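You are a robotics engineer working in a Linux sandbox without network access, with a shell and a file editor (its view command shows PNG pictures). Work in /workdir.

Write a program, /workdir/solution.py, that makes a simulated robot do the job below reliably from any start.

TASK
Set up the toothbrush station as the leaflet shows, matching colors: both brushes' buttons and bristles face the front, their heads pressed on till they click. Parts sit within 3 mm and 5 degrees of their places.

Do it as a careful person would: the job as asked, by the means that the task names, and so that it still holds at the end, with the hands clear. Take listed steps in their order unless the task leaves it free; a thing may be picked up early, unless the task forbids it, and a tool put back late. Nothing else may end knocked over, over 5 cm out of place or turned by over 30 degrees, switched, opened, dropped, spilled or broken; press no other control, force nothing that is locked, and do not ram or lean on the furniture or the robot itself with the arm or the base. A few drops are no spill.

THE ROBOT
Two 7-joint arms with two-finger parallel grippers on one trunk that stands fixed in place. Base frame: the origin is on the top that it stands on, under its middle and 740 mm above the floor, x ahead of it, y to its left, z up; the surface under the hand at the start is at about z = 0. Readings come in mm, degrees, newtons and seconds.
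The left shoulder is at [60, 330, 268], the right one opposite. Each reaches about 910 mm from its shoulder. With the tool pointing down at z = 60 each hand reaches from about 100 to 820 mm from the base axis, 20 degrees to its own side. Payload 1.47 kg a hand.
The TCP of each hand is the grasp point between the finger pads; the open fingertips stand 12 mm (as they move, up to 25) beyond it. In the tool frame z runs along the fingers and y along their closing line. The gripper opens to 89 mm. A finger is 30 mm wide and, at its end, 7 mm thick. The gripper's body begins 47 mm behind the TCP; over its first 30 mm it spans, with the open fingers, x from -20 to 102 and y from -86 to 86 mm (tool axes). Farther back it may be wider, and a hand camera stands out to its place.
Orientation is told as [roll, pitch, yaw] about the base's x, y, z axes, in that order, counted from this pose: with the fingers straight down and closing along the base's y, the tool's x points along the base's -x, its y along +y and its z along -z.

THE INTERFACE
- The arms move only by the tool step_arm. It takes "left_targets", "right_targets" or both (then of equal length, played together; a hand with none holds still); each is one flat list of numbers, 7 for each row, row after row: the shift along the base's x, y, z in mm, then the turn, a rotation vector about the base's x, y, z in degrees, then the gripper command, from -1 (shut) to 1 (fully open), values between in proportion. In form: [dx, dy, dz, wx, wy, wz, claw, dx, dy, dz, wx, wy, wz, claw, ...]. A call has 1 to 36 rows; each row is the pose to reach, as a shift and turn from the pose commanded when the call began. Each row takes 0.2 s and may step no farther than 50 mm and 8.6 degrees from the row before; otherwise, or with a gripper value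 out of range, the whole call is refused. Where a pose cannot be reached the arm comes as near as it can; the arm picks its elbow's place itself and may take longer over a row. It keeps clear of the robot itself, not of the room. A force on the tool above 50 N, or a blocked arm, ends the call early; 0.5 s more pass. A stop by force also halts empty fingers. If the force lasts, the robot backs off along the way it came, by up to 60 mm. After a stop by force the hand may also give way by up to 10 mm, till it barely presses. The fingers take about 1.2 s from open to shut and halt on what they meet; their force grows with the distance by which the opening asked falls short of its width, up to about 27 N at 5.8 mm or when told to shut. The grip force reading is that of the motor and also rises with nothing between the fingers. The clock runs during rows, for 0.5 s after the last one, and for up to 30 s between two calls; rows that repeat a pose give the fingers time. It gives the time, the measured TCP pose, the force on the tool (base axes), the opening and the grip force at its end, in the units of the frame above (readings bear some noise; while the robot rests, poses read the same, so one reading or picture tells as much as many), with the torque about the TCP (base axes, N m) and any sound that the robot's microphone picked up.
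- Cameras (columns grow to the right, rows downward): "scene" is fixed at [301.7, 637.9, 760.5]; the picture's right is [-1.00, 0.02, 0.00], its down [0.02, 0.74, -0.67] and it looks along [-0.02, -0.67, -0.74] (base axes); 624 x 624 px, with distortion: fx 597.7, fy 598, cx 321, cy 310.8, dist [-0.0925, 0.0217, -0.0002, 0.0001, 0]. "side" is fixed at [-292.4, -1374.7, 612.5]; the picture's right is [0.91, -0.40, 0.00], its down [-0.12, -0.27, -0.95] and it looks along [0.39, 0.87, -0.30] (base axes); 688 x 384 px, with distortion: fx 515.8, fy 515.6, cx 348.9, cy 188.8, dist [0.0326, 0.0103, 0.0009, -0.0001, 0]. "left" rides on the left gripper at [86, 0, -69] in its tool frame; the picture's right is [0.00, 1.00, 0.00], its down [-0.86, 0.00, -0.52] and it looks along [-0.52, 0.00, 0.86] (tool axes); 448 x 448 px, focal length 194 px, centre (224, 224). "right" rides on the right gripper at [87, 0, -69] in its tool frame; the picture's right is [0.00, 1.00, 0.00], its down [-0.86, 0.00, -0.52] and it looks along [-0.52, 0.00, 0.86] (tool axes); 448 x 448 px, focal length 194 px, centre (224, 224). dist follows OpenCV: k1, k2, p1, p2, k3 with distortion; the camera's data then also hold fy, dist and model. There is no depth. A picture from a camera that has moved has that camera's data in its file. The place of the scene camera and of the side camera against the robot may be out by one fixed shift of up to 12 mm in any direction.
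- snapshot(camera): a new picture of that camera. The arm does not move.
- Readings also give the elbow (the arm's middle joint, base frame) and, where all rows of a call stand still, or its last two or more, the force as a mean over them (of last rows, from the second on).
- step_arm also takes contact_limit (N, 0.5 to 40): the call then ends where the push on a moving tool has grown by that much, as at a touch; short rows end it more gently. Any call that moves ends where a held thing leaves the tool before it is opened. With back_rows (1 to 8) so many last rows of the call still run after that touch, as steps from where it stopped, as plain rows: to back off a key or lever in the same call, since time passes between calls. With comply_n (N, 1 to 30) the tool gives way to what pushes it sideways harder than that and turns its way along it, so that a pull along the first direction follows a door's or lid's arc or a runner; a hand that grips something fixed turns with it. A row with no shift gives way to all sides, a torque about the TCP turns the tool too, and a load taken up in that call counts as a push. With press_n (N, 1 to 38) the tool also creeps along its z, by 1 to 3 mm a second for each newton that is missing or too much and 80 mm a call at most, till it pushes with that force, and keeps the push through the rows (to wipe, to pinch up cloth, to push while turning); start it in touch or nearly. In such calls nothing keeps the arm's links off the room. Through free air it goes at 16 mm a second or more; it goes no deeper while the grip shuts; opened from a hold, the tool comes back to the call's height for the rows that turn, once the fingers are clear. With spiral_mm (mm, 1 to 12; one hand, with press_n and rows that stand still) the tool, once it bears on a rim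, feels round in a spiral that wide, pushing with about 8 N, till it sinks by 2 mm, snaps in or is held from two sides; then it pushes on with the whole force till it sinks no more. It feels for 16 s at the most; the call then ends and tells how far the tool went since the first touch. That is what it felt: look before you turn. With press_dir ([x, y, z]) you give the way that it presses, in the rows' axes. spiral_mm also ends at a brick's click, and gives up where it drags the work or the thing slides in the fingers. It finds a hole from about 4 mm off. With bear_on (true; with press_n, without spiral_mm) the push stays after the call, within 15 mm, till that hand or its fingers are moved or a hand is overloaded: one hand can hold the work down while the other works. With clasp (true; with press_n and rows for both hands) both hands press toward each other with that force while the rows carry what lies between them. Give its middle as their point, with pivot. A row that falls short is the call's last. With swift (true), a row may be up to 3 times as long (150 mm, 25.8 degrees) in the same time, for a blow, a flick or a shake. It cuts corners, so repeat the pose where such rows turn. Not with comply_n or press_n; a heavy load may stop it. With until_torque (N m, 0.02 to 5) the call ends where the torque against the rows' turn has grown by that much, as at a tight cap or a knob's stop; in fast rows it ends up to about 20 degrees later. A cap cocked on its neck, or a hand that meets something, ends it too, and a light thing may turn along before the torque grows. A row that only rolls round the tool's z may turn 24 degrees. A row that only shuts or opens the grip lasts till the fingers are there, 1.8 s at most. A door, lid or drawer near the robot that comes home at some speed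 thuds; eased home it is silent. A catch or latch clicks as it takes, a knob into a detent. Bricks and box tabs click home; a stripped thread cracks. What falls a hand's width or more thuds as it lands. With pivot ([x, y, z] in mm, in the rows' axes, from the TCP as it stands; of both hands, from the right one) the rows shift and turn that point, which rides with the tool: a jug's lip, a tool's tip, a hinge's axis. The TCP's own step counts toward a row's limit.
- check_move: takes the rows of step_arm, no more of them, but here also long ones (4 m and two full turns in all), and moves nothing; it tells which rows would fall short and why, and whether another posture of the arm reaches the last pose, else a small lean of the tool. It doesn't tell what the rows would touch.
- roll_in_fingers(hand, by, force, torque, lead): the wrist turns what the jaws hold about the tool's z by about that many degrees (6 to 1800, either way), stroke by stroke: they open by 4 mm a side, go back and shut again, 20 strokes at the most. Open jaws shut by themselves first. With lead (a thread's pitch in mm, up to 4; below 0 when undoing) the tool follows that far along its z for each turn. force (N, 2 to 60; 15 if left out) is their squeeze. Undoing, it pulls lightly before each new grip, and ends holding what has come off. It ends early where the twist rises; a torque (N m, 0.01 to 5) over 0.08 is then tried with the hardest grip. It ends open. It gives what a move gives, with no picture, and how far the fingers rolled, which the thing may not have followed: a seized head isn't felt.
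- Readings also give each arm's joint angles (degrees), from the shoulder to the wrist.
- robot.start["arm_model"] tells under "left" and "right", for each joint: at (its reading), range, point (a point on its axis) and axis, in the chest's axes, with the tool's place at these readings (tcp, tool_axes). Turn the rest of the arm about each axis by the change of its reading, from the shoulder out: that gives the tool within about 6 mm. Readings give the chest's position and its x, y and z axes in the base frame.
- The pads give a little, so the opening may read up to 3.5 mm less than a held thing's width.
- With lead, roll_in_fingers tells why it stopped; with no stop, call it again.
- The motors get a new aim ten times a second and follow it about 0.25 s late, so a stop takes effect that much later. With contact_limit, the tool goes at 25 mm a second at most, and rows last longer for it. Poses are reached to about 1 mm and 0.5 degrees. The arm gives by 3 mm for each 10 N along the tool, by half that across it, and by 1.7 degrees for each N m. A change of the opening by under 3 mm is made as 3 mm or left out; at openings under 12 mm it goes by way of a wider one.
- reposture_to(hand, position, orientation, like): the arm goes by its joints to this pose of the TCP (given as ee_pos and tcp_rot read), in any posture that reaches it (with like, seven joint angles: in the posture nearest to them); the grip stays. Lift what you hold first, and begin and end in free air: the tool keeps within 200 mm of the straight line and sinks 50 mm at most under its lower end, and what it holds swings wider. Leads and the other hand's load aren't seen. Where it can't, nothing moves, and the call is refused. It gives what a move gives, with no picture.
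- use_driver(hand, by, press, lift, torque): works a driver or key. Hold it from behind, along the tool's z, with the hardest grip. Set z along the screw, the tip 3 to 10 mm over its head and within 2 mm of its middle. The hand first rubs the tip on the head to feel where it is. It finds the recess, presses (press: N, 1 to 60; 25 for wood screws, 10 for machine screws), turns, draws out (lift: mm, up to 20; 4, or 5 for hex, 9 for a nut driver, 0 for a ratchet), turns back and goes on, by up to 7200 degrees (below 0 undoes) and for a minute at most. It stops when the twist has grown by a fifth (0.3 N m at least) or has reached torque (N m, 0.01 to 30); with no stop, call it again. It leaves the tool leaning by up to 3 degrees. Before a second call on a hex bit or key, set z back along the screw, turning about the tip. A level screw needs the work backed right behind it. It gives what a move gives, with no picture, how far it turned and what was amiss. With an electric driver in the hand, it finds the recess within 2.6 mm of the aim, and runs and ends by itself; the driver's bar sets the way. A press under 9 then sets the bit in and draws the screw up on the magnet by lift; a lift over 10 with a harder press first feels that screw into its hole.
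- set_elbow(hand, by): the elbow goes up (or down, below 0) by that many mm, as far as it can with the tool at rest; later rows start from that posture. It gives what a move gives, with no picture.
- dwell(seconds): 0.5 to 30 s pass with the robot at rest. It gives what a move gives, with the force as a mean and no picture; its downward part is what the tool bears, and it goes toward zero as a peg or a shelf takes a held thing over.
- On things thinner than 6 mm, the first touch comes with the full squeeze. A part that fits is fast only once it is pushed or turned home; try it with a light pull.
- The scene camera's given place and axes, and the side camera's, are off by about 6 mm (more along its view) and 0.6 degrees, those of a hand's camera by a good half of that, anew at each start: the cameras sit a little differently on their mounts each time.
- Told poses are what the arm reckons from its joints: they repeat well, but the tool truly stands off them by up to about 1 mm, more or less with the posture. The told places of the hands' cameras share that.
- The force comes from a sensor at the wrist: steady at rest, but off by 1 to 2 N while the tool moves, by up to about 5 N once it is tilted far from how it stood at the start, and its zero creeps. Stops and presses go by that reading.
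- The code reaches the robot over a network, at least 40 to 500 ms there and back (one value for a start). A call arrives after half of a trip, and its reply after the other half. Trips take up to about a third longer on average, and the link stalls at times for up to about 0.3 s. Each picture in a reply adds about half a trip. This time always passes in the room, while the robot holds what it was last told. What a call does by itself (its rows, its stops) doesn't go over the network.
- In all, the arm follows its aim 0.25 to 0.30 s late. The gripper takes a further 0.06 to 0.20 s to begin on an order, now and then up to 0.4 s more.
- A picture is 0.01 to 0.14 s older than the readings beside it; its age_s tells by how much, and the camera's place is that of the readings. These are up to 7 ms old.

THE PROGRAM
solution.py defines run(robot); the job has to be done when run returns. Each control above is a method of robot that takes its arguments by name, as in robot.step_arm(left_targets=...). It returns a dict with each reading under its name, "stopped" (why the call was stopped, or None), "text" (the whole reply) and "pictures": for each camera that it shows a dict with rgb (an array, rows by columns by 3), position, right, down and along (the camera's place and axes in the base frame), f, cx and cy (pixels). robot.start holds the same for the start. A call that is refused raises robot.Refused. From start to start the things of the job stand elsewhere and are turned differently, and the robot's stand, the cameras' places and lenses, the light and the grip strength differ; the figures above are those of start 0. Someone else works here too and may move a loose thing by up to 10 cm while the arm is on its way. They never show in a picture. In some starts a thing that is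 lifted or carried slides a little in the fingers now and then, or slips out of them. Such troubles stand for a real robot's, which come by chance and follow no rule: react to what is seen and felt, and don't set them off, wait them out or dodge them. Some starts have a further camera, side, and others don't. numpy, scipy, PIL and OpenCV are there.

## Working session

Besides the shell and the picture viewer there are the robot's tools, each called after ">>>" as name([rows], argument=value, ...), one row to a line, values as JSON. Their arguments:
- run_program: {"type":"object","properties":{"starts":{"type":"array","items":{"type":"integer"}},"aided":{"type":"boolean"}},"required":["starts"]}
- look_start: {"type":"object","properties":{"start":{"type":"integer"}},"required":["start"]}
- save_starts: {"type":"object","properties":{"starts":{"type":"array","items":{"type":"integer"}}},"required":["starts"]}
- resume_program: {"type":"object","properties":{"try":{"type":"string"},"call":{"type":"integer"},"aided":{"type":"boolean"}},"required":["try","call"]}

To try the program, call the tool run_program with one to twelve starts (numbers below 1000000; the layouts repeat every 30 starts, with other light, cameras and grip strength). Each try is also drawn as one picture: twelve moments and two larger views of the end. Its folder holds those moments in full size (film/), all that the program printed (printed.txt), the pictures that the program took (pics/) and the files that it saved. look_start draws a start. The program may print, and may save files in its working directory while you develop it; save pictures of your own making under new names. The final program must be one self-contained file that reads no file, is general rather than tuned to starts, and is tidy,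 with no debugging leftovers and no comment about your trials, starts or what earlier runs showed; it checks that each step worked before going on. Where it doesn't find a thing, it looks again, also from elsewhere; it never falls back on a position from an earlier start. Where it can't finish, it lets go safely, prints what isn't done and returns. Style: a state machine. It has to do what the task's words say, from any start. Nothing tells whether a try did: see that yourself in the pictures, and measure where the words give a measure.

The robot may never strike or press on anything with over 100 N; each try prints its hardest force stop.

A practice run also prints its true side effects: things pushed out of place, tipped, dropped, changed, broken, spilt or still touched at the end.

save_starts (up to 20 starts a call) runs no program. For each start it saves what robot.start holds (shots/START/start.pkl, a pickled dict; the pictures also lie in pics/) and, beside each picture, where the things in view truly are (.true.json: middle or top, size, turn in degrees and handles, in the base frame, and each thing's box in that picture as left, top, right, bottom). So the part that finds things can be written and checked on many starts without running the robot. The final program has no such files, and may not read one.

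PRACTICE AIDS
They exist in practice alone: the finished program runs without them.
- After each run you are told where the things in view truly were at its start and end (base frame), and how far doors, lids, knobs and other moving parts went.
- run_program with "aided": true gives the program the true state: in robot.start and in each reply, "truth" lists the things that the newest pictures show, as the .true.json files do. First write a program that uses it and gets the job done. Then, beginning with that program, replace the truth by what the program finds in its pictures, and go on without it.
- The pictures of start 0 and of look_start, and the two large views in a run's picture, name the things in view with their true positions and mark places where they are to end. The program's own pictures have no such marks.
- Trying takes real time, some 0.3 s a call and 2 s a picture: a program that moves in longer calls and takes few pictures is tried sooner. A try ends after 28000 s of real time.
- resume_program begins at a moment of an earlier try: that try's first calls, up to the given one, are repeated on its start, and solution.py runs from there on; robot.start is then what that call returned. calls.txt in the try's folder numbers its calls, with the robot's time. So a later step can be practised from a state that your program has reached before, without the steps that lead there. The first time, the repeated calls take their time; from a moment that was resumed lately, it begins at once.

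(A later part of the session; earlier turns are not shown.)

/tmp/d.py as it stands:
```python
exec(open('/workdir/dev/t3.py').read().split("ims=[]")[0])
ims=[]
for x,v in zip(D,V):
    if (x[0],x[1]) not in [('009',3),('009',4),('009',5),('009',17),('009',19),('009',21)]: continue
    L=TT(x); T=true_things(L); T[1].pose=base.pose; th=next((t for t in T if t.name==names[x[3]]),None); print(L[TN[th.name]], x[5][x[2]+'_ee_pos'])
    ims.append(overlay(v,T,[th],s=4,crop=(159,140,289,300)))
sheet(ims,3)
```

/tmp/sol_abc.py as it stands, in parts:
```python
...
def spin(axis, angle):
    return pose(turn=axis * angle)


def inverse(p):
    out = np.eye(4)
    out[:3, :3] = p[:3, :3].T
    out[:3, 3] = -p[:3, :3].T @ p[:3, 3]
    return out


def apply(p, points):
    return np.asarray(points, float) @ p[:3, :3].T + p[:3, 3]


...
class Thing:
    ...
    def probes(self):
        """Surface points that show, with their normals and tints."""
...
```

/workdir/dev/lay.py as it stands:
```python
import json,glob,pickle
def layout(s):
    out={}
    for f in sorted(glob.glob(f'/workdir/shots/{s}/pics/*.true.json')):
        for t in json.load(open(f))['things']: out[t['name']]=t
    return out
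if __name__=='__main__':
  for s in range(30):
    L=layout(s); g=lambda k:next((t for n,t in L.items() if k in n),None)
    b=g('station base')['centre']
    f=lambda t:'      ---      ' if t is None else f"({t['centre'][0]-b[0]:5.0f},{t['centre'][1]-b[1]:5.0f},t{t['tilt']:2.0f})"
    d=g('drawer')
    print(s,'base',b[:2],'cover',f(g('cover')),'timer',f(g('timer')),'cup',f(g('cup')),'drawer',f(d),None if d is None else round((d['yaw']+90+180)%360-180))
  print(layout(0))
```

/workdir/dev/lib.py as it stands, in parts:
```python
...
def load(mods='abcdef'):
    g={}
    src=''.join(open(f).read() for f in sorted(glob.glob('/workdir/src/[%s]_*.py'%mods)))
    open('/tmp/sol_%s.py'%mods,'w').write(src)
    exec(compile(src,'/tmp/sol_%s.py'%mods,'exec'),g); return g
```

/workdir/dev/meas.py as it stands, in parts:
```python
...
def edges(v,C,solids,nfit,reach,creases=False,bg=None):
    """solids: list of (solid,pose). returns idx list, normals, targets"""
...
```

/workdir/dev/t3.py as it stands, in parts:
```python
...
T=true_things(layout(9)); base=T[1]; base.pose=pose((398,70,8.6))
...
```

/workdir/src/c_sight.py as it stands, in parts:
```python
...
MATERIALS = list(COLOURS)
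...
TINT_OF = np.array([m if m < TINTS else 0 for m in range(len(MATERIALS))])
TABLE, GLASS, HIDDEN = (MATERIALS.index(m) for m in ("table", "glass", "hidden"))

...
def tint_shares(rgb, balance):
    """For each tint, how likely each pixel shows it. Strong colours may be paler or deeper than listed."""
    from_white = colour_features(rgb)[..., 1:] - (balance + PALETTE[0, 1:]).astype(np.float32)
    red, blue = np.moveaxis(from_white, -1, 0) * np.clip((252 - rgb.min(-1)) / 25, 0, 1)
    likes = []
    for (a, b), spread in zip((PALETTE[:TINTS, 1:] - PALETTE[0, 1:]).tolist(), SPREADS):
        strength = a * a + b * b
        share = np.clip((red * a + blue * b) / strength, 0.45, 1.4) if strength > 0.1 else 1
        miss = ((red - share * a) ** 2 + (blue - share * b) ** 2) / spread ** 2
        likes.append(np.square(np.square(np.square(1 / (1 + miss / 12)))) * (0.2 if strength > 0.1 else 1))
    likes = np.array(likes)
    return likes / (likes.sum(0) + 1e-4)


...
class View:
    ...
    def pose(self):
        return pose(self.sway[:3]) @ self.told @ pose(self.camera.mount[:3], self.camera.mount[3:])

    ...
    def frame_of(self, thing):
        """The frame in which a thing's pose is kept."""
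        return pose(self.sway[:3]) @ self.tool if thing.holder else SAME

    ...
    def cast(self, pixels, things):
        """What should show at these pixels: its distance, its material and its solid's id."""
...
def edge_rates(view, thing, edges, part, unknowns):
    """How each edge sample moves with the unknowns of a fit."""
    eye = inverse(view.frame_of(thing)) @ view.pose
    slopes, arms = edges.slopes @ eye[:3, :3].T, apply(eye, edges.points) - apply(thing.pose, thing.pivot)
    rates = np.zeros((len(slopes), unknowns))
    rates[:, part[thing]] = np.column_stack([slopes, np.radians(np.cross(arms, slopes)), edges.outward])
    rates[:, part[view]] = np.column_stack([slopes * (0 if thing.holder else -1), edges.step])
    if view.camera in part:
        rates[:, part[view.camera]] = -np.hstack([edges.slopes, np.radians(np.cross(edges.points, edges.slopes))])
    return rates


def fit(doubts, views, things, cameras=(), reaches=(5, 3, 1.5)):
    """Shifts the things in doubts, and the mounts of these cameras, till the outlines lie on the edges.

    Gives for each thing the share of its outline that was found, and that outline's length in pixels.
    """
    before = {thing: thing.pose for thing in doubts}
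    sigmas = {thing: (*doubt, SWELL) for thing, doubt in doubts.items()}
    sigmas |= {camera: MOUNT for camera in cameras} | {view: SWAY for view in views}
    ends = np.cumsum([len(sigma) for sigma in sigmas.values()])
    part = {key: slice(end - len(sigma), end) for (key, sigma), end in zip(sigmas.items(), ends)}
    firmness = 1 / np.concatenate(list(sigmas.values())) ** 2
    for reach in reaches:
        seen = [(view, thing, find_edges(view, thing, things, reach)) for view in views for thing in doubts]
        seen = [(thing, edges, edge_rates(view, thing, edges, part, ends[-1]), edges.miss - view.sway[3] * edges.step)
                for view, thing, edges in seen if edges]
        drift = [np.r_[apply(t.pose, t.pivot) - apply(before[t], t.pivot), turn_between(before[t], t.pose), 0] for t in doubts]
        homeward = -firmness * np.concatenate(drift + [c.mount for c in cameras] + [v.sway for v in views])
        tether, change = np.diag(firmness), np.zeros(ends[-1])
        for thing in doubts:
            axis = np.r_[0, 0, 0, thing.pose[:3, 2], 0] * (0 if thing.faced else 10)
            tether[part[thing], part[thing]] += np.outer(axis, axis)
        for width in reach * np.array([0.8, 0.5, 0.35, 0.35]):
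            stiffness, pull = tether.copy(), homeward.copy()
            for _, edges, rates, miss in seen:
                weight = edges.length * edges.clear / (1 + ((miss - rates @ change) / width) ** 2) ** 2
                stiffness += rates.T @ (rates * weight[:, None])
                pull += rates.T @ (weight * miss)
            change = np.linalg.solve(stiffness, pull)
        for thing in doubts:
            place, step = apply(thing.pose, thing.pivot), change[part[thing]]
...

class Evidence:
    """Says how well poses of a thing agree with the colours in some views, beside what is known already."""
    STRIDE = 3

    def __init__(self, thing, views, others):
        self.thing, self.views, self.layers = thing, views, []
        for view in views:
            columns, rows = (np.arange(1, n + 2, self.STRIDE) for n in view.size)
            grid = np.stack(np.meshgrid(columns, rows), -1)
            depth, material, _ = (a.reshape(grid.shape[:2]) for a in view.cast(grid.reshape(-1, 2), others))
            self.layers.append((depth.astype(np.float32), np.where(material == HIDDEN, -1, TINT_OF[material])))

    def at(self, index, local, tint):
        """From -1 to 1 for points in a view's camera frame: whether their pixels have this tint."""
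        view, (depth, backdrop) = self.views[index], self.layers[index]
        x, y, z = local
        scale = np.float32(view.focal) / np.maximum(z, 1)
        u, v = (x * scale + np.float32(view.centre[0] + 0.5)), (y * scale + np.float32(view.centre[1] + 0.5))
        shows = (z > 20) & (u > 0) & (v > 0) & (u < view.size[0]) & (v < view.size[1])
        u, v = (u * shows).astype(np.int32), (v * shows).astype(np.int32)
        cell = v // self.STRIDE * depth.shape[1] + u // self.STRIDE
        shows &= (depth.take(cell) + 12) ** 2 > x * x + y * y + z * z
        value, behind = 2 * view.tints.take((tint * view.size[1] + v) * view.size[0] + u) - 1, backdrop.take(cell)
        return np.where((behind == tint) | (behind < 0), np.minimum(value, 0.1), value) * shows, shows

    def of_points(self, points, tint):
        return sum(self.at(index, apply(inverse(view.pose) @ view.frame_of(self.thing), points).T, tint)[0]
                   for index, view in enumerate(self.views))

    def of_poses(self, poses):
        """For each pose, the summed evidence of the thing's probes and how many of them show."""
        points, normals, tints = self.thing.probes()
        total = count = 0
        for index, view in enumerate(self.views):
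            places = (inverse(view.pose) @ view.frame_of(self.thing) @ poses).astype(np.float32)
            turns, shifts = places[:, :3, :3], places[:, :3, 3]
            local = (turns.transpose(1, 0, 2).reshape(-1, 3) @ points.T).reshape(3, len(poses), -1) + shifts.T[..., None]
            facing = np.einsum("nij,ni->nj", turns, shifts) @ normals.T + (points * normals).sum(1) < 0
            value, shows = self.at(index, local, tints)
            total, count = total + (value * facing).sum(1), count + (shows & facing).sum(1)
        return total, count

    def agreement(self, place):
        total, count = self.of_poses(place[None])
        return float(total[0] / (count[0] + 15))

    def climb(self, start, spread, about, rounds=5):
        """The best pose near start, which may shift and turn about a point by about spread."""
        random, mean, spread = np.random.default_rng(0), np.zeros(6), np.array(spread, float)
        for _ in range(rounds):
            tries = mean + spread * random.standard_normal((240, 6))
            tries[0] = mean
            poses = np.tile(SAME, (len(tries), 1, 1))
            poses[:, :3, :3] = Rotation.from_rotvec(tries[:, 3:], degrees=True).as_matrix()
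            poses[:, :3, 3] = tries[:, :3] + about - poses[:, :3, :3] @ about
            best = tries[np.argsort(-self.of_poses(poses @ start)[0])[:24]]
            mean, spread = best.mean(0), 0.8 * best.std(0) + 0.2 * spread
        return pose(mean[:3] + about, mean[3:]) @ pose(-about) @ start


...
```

View /workdir/start0/pics/000_scene.png

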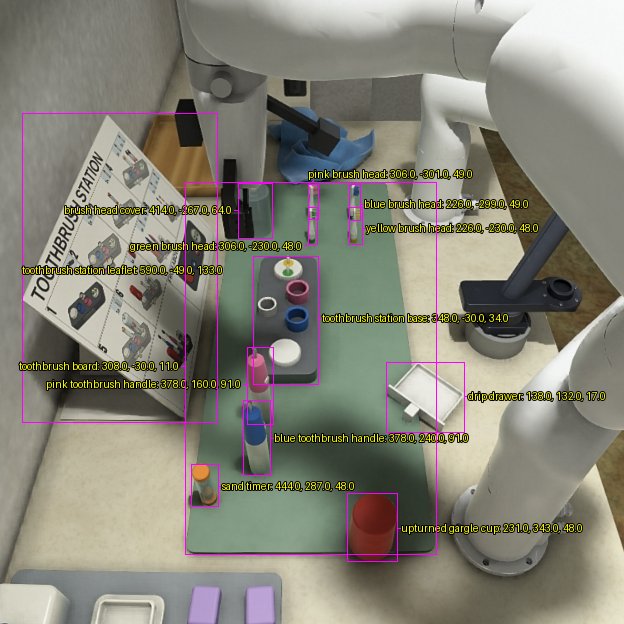

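```bash
cd /workdir; python dev/lay.py | head -31; cat dev/mont.py; cat runs/010_start9/calls.txt | head -20
```

```text
0 base [348.0, -30.0] cover (   66, -237,t 0) timer (   96,  317,t 0) cup ( -117,  373,t 0) drawer ( -210,  162,t 7) -130
1 base [398.0, -30.0] cover (   12, -322,t 0) timer (  -61,  163,t 0) cup ( -131,  340,t 0) drawer ( -203,  221,t 8) 59
2 base [398.0, -30.0] cover (    1, -226,t 0) timer (   81,  238,t 0) cup ( -196,  286,t 0) drawer ( -146,  165,t 0) 0
3 base [398.0, 20.0] cover (   54, -210,t 0) timer (   34,  325,t 0) cup ( -186,  311,t 0) drawer ( -178,  169,t 0) 29
4 base [398.0, 20.0] cover (    9, -316,t 0) timer (   80,  -38,t 0) cup ( -126,  314,t 0) drawer ( -167,  170,t 0) -133
5 base [398.0, -80.0] cover (   17, -183,t 0) timer (  -43,  198,t 0) cup ( -121,  328,t 0) drawer ( -230,  188,t 5) -149
6 base [398.0, -30.0] cover (    3, -234,t 0) timer (   69,  243,t 0) cup ( -214,  257,t15) drawer ( -199,  118,t 0) 173
7 base [348.0, 20.0] cover (   53, -277,t 0) timer (   57,  274,t 0) cup (  -81,  388,t 0) drawer ( -183,  113,t 0) -145
8 base [398.0, -80.0] cover (   79, -117,t 0) timer (   66,  221,t 0) cup ( -149,  294,t 0) drawer ( -240,  189,t 6) -168
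9 base [398.0, 70.0] cover (   37, -198,t 0) timer (  -39,  171,t 0) cup ( -183,  279,t 0) drawer ( -146,  165,t 0) 0
10 base [348.0, 20.0] cover (   23, -312,t 0) timer (  -37,  173,t 0) cup ( -150,  318,t 0) drawer ( -209,  150,t 7) 150
11 base [398.0, 70.0] cover (   59, -217,t 0) timer (   98,   61,t 0) cup (  -87,  319,t 0) drawer ( -211,  177,t 7) 73
12 base [398.0, 70.0] cover (   71, -242,t 0) timer (   62,  -50,t 0) cup ( -154,  272,t 0) drawer ( -208,  159,t 9) 14
13 base [398.0, 70.0] cover (   52, -213,t 0) timer (  -64,  235,t 0) cup ( -101,  363,t 0) drawer ( -170,  163,t 0) -19
14 base [398.0, -30.0] cover (   14, -318,t 0) timer (   93,   19,t 0) cup ( -171,  367,t 0) drawer ( -232,  204,t 6) 43
15 base [348.0, 20.0] cover (  113, -281,t 0) timer (   83,  283,t 0) cup ( -172,  288,t 0) drawer ( -166,  138,t 0) 52
16 base [398.0, -80.0] cover (   45, -194,t 0) timer (  -51,  261,t 0) cup ( -175,  345,t 0) drawer ( -227,  203,t 6) -5
17 base [348.0, 20.0] cover (    9, -303,t 0) timer (   67,   71,t 0) cup ( -187,  264,t 0) drawer ( -146,  165,t 0) 0
18 base [398.0, -30.0] cover (   62, -258,t 0) timer (  -62,  281,t 0) cup ( -257,  264,t92) drawer ( -177,  133,t 0) 173
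19 base [348.0, 20.0] cover (   12, -176,t 0) timer (  -36,  256,t 0) cup (  -93,  321,t 0) drawer ( -149,  172,t 0) -98
20 base [398.0, 70.0] cover (   -1, -226,t 0) timer (  104,  234,t 0) cup (  -85,  346,t 0) drawer ( -187,  139,t 0) 39
21 base [398.0, -80.0] cover (   69, -191,t 0) timer (   86,  -51,t 0) cup ( -186,  327,t 0) drawer ( -205,  178,t 9) 29
22 base [348.0, 20.0] cover (   49, -203,t 0) timer (   67,   59,t 0) cup ( -158,  360,t 0) drawer ( -227,  174,t 5) 119
23 base [398.0, -30.0] cover (   41, -306,t 0) timer (   56,  268,t 0) cup (  -98,  341,t 0) drawer ( -221,  164,t 7) 89
24 base [398.0, 70.0] cover (   91, -296,t 0) timer (   55,  237,t 0) cup ( -132,  372,t 0) drawer ( -180,  165,t 0) -124
25 base [398.0, -30.0] cover (   68, -248,t 0) timer (   71,  236,t 0) cup ( -120,  364,t 0) drawer ( -239,  185,t 5) 71
26 base [398.0, -80.0] cover (   27, -307,t 0) timer (  -62,  303,t 0) cup ( -131,  381,t 0) drawer ( -154,  225,t 0) -92
27 base [398.0, -30.0] cover (   -6, -298,t 0) timer (   58,  229,t 0) cup ( -157,  356,t 0) drawer ( -212,  201,t 7) 54
28 base [398.0, -30.0] cover (   59, -295,t 0) timer (   62,   77,t 0) cup (  -88,  289,t 0) drawer ( -206,  230,t 7) 125
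29 base [398.0, -30.0] cover (   25, -312,t 0) timer (   68,   44,t 0) cup ( -121,  363,t 0) drawer ( -232,  224,t 5) 138
{'blue toothbrush handle': {'name': 'blue toothbrush handle', 'centre': [378.0, 240.0, 91.0], 'size': [28.0, 28.0, 165.0], 'yaw': -70.0, 'tilt': 0, 'foot_top_z': [8.0, 173.0], 'box': [333, 159, 341, 204]}, 'pink toothbrush handle': {'name': 'pink toothbrush handle', 'centre': [378.0, 160.0, 91.0], 'size': [28.0, 28.0, 165.0], 'yaw': -115.0, 'tilt': 0, 'foot_top_z': [8.0, 174.0], 'box': [342, 164, 350, 210]}, 'green brush head': {'name': 'green brush head', 'centre': [306.0, -230.0, 48.0], 'size': [14.0, 18.0, 78.0], 'yaw': -90.0, 'tilt': 0, 'foot_top_z': [9.0, 87.0], 'box': [375, 231, 381, 259]}, 'yellow brush head': {'name': 'yellow brush head', 'centre': [226.0, -230.0, 48.0], 'size': [14.0, 18.0, 78.0], 'yaw': -90.0, 'tilt': 0, 'foot_top_z': [9.0, 87.0], 'box': [348, 236, 355, 264]}, 'brush head cover': {'name': 'brush head cover', 'centre': [414.0, -267.0, 64.0], 'size': [58.0, 58.0, 110.0], 'yaw': 28.0, 'tilt': 0, 'foot_top_z': [9.0, 120.0], 'box': [409, 218, 431, 261]}, 'upturned gargle cup': {'name': 'upturned gargle cup', 'centre': [231.0, 343.0, 48.0], 'size': [56.0, 56.0, 80.0], 'yaw': 135.0, 'tilt': 0, 'foot_top_z': [8.0, 88.0]}, 'sand timer': {'name': 'sand timer', 'centre': [444.0, 287.0, 48.0], 'size': [22.0, 22.0, 80.0], 'yaw': 100.0, 'tilt': 0, 'foot_top_z': [8.0, 88.0], 'box': [349, 176, 351, 198]}, 'drip drawer': {'name': 'drip drawer', 'centre': [138.0, 132.0, 17.0], 'size': [100.0, 96.0, 19.0], 'yaw': 140.0, 'tilt': 7, 'foot_top_z': [0.0, 34.0], 'box': [263, 212, 293, 230]}, 'blue brush head': {'name': 'blue brush head', 'centre': [226.0, -299.0, 49.0], 'size': [14.0, 18.0, 78.0], 'yaw': -110.0, 'tilt': 0, 'foot_top_z': [9.0, 88.0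], 'box': [359, 246, 367, 275]}, 'pink brush head': {'name': 'pink brush head', 'centre': [306.0, -301.0, 49.0], 'size': [14.0, 18.0, 78.0], 'yaw': -65.0, 'tilt': 0, 'foot_top_z': [9.0, 88.0], 'box': [388, 240, 394, 269]}, 'toothbrush station base': {'name': 'toothbrush station base', 'centre': [348.0, -30.0, 34.0], 'size': [260.0, 100.0, 50.0], 'yaw': -90.0, 'tilt': 0, 'foot_top_z': [9.0, 59.0], 'box': [333, 208, 394, 248]}, 'toothbrush station leaflet': {'name': 'toothbrush station leaflet', 'centre': [590.0, -49.0, 133.0], 'size': [420.0, 193.0, 265.0], 'yaw': -90.0, 'tilt': 0, 'foot_top_z': [0.0, 265.0], 'box': [376, 131, 496, 253]}, 'toothbrush board': {'name': 'toothbrush board', 'centre': [308.0, -30.0, 11.0], 'size': [780.0, 320.0, 21.0], 'yaw': -90.0, 'tilt': 0, 'foot_top_z': [0.0, 23.0], 'box': [272, 192, 467, 304]}}
import sys,glob
from PIL import Image, ImageDraw
def mont(files,out='/tmp/m.png',cols=3,scale=1,rot=False,crop=None):
    ims=[]
    for f in files:
        m=Image.open(f).convert('RGB')
        if crop: m=m.crop(crop)
        if rot: m=m.rotate(180)
        m=m.resize((int(m.width*scale),int(m.height*scale)),Image.LANCZOS)
        ImageDraw.Draw(m).text((3,3),'/'.join(f.split('/')[-3:]),fill=(255,255,0))
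        ims.append(m)
    w=max(m.width for m in ims);h=max(m.height for m in ims)
    W=Image.new('RGB',(w*cols,h*((len(ims)+cols-1)//cols)))
    for i,m in enumerate(ims): W.paste(m,(w*(i%cols),h*(i//cols)))
    W.save(out)
if __name__=='__main__':
    import argparse
    p=argparse.ArgumentParser(); p.add_argument('f',nargs='+'); p.add_argument('-c',type=int,default=3); p.add_argument('-s',type=float,default=1); p.add_argument('-r',action='store_true'); p.add_argument('-o',default='/tmp/m.png'); p.add_argument('-b',type=int,nargs=4)
    a=p.parse_args(); mont(a.f,a.o,a.c,a.s,a.r,a.b)
1 1.7 s step_arm
2 3.9 s step_arm
3 4.7 s step_arm
4 4.7 s snapshot
5 9.9 s step_arm
6 11.4 s step_arm
7 11.5 s snapshot
8 12.5 s step_arm
9 12.5 s snapshot
10 14.3 s step_arm
11 15.1 s step_arm
12 15.1 s snapshot
13 16.9 s step_arm
14 17.0 s snapshot
15 18.1 s step_arm
16 18.9 s step_arm
17 20.0 s step_arm
18 20.8 s step_arm
19 22.0 s step_arm
20 22.8 s step_arm
```

```bash
cd /workdir; python - <<'E'
import pickle,numpy as np
for s in (0,1,2,9,17,23):
    st=pickle.load(open(f'shots/{s}/start.pkl','rb'))
    am=st['arm_model']
    if s==0: print(st.keys()); print(am['left'])
    print(s,st['chest position'] if 'chest position' in st else [ (k,st[k]) for k in st if 'chest' in k], st['left_ee_pos'],st['right_ee_pos'],st['left_tcp_rot'],st['right_tcp_rot'])
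E
grep -rn "snapshot" runs/*/printed.txt | head; python dev/mont.py runs/009_start9/pics/0{05,08,10,13,16,19,22,25,28,31}_left.png 2>/dev/null; ls runs/009_start9/pics | head -30
```

```text
dict_keys(['stopped', 'text', 'time_s', 'left_ee_pos', 'left_tcp_rot', 'left_contact_force', 'left_wrist_torque', 'left_finger_gap', 'left_finger_force', 'left_joint angles', 'left_elbow', 'right_ee_pos', 'right_tcp_rot', 'right_contact_force', 'right_wrist_torque', 'right_finger_gap', 'right_finger_force', 'right_joint angles', 'right_elbow', 'chest position', 'chest axes', 'pictures', 'arm_model'])
{'at': [48.13, -15.01, -9.53, 112.17, -2.6, 82.58, -140.84], 'range': [[-175.0, 175.0], [-116.0, 118.0], [-175.0, 175.0], [-3.0, 181.0], [-175.0, 175.0], [-95.0, 178.0], [-175.0, 175.0]], 'point': [[60.0, 330.0, 0.0], [60.0, 330.0, 0.0], [9.4, 386.5, 283.0], [49.2, 355.1, 296.4], [322.1, 136.5, 329.4], [322.1, 136.5, 329.4], [381.1, 88.5, 232.5]], 'axis': [[0.0, 0.0, -1.0], [0.7447, 0.6674, 0.0], [0.1728, -0.1928, -0.9659], [0.6278, 0.7772, -0.0429], [-0.7681, 0.6274, 0.128], [0.6329, 0.7743, 0.0021], [-0.0022, -0.001, 1.0]], 'slides': [False, False, False, False, False, False, False], 'tcp': [381.4, 88.6, 82.7], 'tool_axes': [[-1.0, 0.0017, -0.0022], [0.0017, 1.0, 0.001], [0.0022, 0.001, -1.0]]}
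0 [-0.1, 0.1, 268.1] [381.6, 88.9, 350.7] [327.7, -214.9, 356.1] [0.1, -0.1, -0.1] [0.0, 0.0, 0.0]
1 [-0.2, 0.2, 268.0] [460.7, 45.0, 233.7] [330.2, -211.2, 361.6] [0.0, 0.0, 0.0] [0.0, 0.0, 0.1]
2 [-0.1, -0.2, 268.0] [387.4, 57.6, 306.3] [411.0, -212.4, 306.1] [-0.2, -0.1, 0.0] [0.0, 0.0, 0.0]
9 [-0.1, -0.1, 268.1] [419.9, 194.5, 297.8] [372.6, -122.7, 346.6] [0.0, 0.0, -0.1] [0.3, -0.1, -0.3]
17 [-0.0, 0.0, 267.9] [377.7, 104.1, 321.8] [549.7, -330.2, 322.5] [0.0, 0.1, 0.2] [0.0, -0.1, -0.1]
23 [-0.2, -0.1, 268.0] [372.4, 120.2, 337.7] [396.8, -238.1, 302.9] [0.0, 0.0, 0.0] [0.0, -0.1, 0.0]
039_left.json
039_left.png
044_left.json
044_left.png
046_left.json
046_left.png
048_left.json
048_left.png
052_left.json
052_left.png
064_left.json
064_left.png
068_left.json
068_left.png
073_right.json
073_right.png
076_right.json
076_right.png
082_right.json
082_right.png
095_right.json
095_right.png
098_right.json
098_right.png
103_right.json
103_right.png
106_right.json
106_right.png
112_right.json
112_right.png
```

```bash
cd /workdir; python dev/mont.py -r -s 3 -c 3 -b 144 110 304 330 runs/009_start9/pics/039_left.png runs/009_start9/pics/046_left.png runs/009_start9/pics/068_left.png; python - <<'E'
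import pickle,numpy as np
z=[]
for s in range(30):
    st=pickle.load(open(f'/workdir/shots/{s}/start.pkl','rb'))
    z.append(st['left_ee_pos']+st['right_ee_pos']+st['arm_model']['left']['point'][1]+st['arm_model']['right']['point'][1])
z=np.array(z); print(z.min(0),z.max(0))
E
```

```text
[ 349.6   15.5  233.7  327.7 -399.9  258.5   60.   330.     0.    60.
 -330.     0. ] [ 527.2  210.3  363.   549.7 -109.   363.4   60.   330.     0.    60.
 -330.     0. ]
```

View /tmp/m.png

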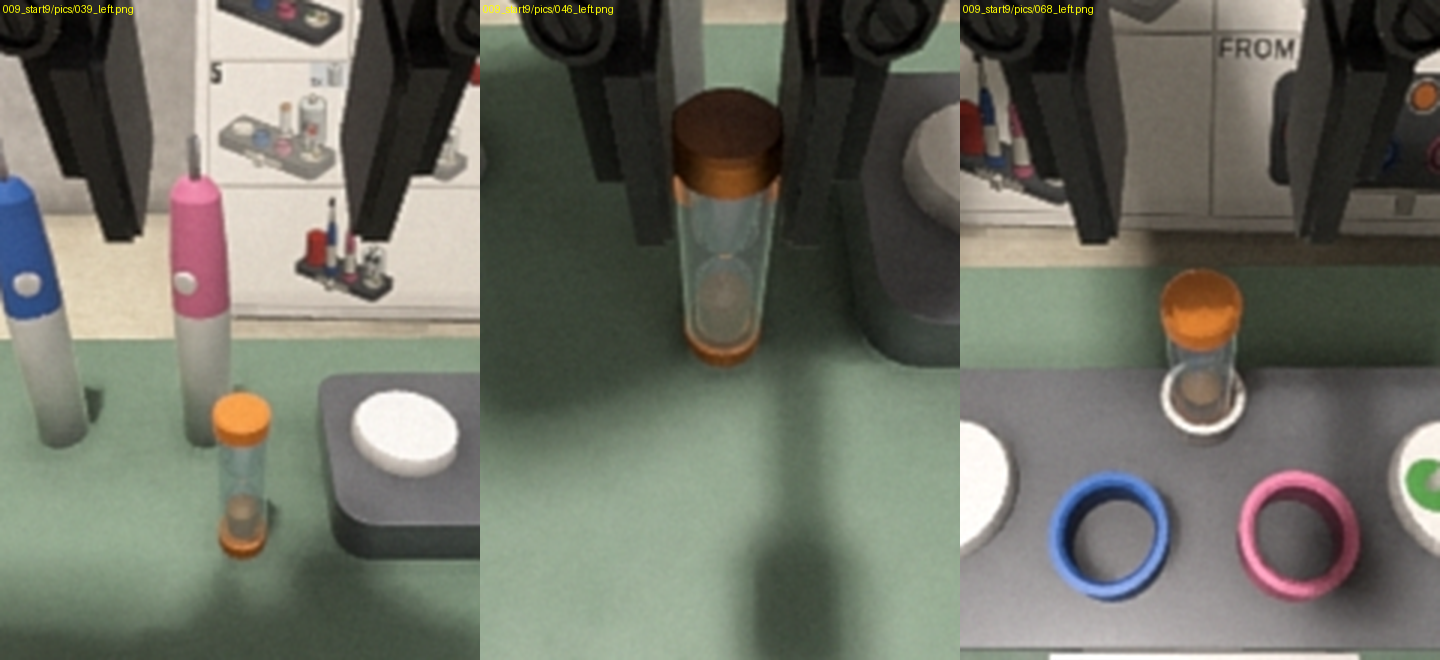

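```bash
cd /workdir; python - <<'E'
import re
p='src/c_sight.py'; s=open(p).read()
def rep(a,b,n=1):
    global s
    assert s.count(a)==n,(a,s.count(a)); s=s.replace(a,b)
rep("return pose(self.sway[:3]) @ self.told @ pose(self.camera.mount[:3], self.camera.mount[3:])","return self.told @ pose(self.camera.mount[:3] + self.sway[:3], self.camera.mount[3:])")
rep("return pose(self.sway[:3]) @ self.tool if thing.holder else SAME","return self.tool if thing.holder else SAME")
rep("np.column_stack([slopes * (0 if thing.holder else -1), edges.step])","np.column_stack([-edges.slopes, edges.step])")
a=s.index("        homeward = -firmness"); b=s.index("        for width in reach")
s=s[:a]+'''        tether, change = np.diag(firmness), np.zeros(ends[-1])
        for thing in doubts:
            tether[part[thing], part[thing]] = firmness_of(thing, sigmas[thing])
        homeward = -tether @ np.concatenate(drift + [c.mount for c in cameras] + [v.sway for v in views])
'''+s[b:]
rep('''def fit(doubts''','''def firmness_of(thing, sigmas):
    """How firmly a fit keeps to a pose. A faced thing may spin about its own axis as about the frame's z."""
    axis = np.r_[0, 0, 0, thing.pose[:3, 2], 0]
    firmness = np.linalg.inv(np.diag(np.square(sigmas)) + np.outer(axis, axis) * sigmas[5] ** 2)
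    return firmness if thing.faced else firmness + 100 * np.outer(axis, axis)


def fit(doubts''')
a=s.index("class Evidence:")
s=s[:a]+'''class Evidence:
    """Says how well poses of a thing agree with the colours in some views, beside the things known already."""
    STRIDE = 3

    def __init__(self, views, known):
        self.views, self.layers = views, []
        for view in views:
            columns, rows = (np.arange(1, n + 2, self.STRIDE) for n in view.size)
            grid = np.stack(np.meshgrid(columns, rows), -1)
            depth, material, _ = (a.reshape(grid.shape[:2]) for a in view.cast(grid.reshape(-1, 2), known))
            self.layers.append((depth.astype(np.float32), np.where(material == HIDDEN, -1, TINT_OF[material])))

    def at(self, index, local, tint):
        """From -1 to 1 for points in a view's camera frame: whether their pixels have this tint."""
        view, (depth, backdrop) = self.views[index], self.layers[index]
        x, y, z = local
        scale = np.float32(view.focal) / np.maximum(z, 1)
        u, v = (x * scale + np.float32(view.centre[0] + 0.5)), (y * scale + np.float32(view.centre[1] + 0.5))
        shows = (z > 20) & (u > 0) & (v > 0) & (u < view.size[0]) & (v < view.size[1])
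        u, v = (u * shows).astype(np.int32), (v * shows).astype(np.int32)
        cell = v // self.STRIDE * depth.shape[1] + u // self.STRIDE
        shows &= (depth.take(cell) + 12) ** 2 > x * x + y * y + z * z
        value, behind = 2 * view.tints.take((tint * view.size[1] + v) * view.size[0] + u) - 1, backdrop.take(cell)
        return np.where((behind == tint) | (behind < 0), np.minimum(value, 0.1), value) * shows, shows

    def of_points(self, points, tint):
        return sum(self.at(index, apply(inverse(view.pose), points).T, tint)[0] for index, view in enumerate(self.views))

    def of_poses(self, thing, poses):
        """For each pose, the summed evidence of the thing's probes and how many of them show."""
        points, normals, tints = thing.probes()
        total = count = 0
        for index, view in enumerate(self.views):
            places = (inverse(view.pose) @ view.frame_of(thing) @ poses).astype(np.float32)
            turns, shifts = places[:, :3, :3], places[:, :3, 3]
            local = (turns.transpose(1, 0, 2).reshape(-1, 3) @ points.T).reshape(3, len(poses), -1) + shifts.T[..., None]
            facing = np.einsum("nij,ni->nj", turns, shifts) @ normals.T + (points * normals).sum(1) < 0
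            value, shows = self.at(index, local, tints)
            total, count = total + (value * facing).sum(1), count + (shows & facing).sum(1)
        return total, count

    def agreement(self, thing):
        total, count = self.of_poses(thing, thing.pose[None])
        return float(total[0] / (count[0] + 15))

    def climb(self, thing, spread, rounds=5):
        """Moves a thing to the best pose nearby; it may shift, and turn about its pivot, by about spread."""
        random, mean, spread = np.random.default_rng(0), np.zeros(6), np.array(spread, float)
        about = apply(thing.pose, thing.pivot)
        for _ in range(rounds):
            tries = mean + spread * random.standard_normal((240, 6))
            tries[0] = mean
            poses = np.tile(SAME, (len(tries), 1, 1))
            poses[:, :3, :3] = Rotation.from_rotvec(tries[:, 3:], degrees=True).as_matrix()
            poses[:, :3, 3] = tries[:, :3] + about - poses[:, :3, :3] @ about
            best = tries[np.argsort(-self.of_poses(thing, poses @ thing.pose)[0])[:24]]
            mean, spread = best.mean(0), 0.8 * best.std(0) + 0.2 * spread
        thing.pose = pose(mean[:3] + about, mean[3:]) @ pose(-about) @ thing.pose

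    def face(self, thing):
        """Spins a thing about its own axis to where it agrees best."""
        poses = thing.pose @ np.array([spin(Z, angle) for angle in range(0, 360, 6)])
        scores = self.of_poses(thing, poses)[0]
        thing.pose = poses[(2 * scores + np.roll(scores, 1) + np.roll(scores, -1)).argmax()]

    def guesses(self, thing, area, floor, tilt, count):
        """The likeliest distinct poses of a thing that rests within an area, each with its score."""
        turns = resting_turns(thing, tilt)
        height = floor + np.median(turns[:, 2, :3] @ thing.key.middle + turns[:, 2, 3])
        grid = np.stack(np.meshgrid(*(np.arange(low, high, thing.grain) for low, high in zip(*area)), [height]), -1)
        likely = self.of_points(grid.reshape(-1, 3), TINT_OF[MATERIALS.index(thing.key.material)])
        likely, blur = likely.reshape(grid.shape[:2]), thing.key.radius / thing.grain / 3
        likely = cv2.GaussianBlur(likely, (0, 0), blur) - 0.7 * cv2.GaussianBlur(likely, (0, 0), 4 * blur)
        peaks = np.flatnonzero(likely == cv2.dilate(likely, np.ones((5, 5))))
        peaks = peaks[np.argsort(-likely.ravel()[peaks])[:10 if len(turns) < 50 else 4]]
        around = np.array([(i, j, 0) for i in (-1, 0, 1) for j in (-1, 0, 1)]) * thing.grain
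        places = (grid.reshape(-1, 3)[peaks, None] + around).reshape(-1, 3) * (1, 1, 0) + floor * Z
        poses = np.repeat(turns[None], len(places), 0)
        poses[..., :3, 3] += places[:, None]
        poses = poses.reshape(-1, 4, 4)
        scores, found = self.of_poses(thing, poses)[0], []
        marks = poses[:, :3, :3] @ thing.corners[::len(thing.corners) // 7].T + poses[:, :3, 3:]
        for _ in range(count):
            best = scores.argmax()
            found.append((scores[best], poses[best]))
            scores = np.where(np.linalg.norm(marks - marks[best], axis=1).mean(1) < 4 * thing.grain, -np.inf, scores)
        return found


def resting_turns(thing, tilt):
    """Ways for a thing to rest on z = 0 at this tilt, with its key solid over the origin."""
    if tilt in (0, 180):
        turns = [spin(Z, yaw) @ spin(Y, tilt) for yaw in range(0, 360, 15 if thing.faced else 360)]
    else:
        turns = [spin(Z, way) @ spin(Y, tilt) @ spin(Z, yaw)
                 for way in range(0, 360, 15) for yaw in range(0, 360, 90 if thing.faced else 360)]
    for turn in turns:
        turn[:3, 3] = *-apply(turn, thing.key.middle)[:2], -apply(turn, thing.corners)[:, 2].min()
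    return np.array(turns)
'''
rep('''    likes = np.array(likes)
    return likes / (likes.sum(0) + 1e-4)''','''    shares = np.array(likes) / (sum(likes) + 1e-4)
    shares[GLASS] += 0.4 * (shares[WHITE] + shares[BOARD])
    return shares''')
rep('''TABLE, GLASS, HIDDEN = (MATERIALS.index(m) for m in ("table", "glass", "hidden"))''','''WHITE, BOARD, GLASS, TABLE, HIDDEN = (MATERIALS.index(m) for m in ("white", "board", "glass", "table", "hidden"))''')
open(p,'w').write(s)
E
cat > dev/lib.py <<'E'
import sys,pickle,glob,json,os
def source(mods='abcdefg'):
    return ''.join(open(f).read() for f in sorted(glob.glob('/workdir/src/[%s]_*.py'%mods)))
def load(mods='abcdefg'):
    g={}; src=source(mods); f='/tmp/sol_%s_%d.py'%(mods,os.getpid()%4)
    open(f,'w').write(src)
    exec(compile(src,f,'exec'),g); return g
E
sed -i "s/^G=load.*/G=load(); globals().update(G)/" dev/dv.py
python dev/mont.py -r -s 3 -c 3 -b 134 110 314 330 $(python - <<'E'
import pickle,glob
D=pickle.load(open('/workdir/runs/009_start9/data.pkl','rb'))
fs=sorted(f for f in glob.glob('/workdir/runs/009_start9/pics/*.png') if not f.split('/')[-1].startswith('000'))
fs=fs[-len(D):]
print(*[f for f,d in zip(fs,D) if d[1]=='cover'][:6])
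E
)
```

```text
(no output)
```

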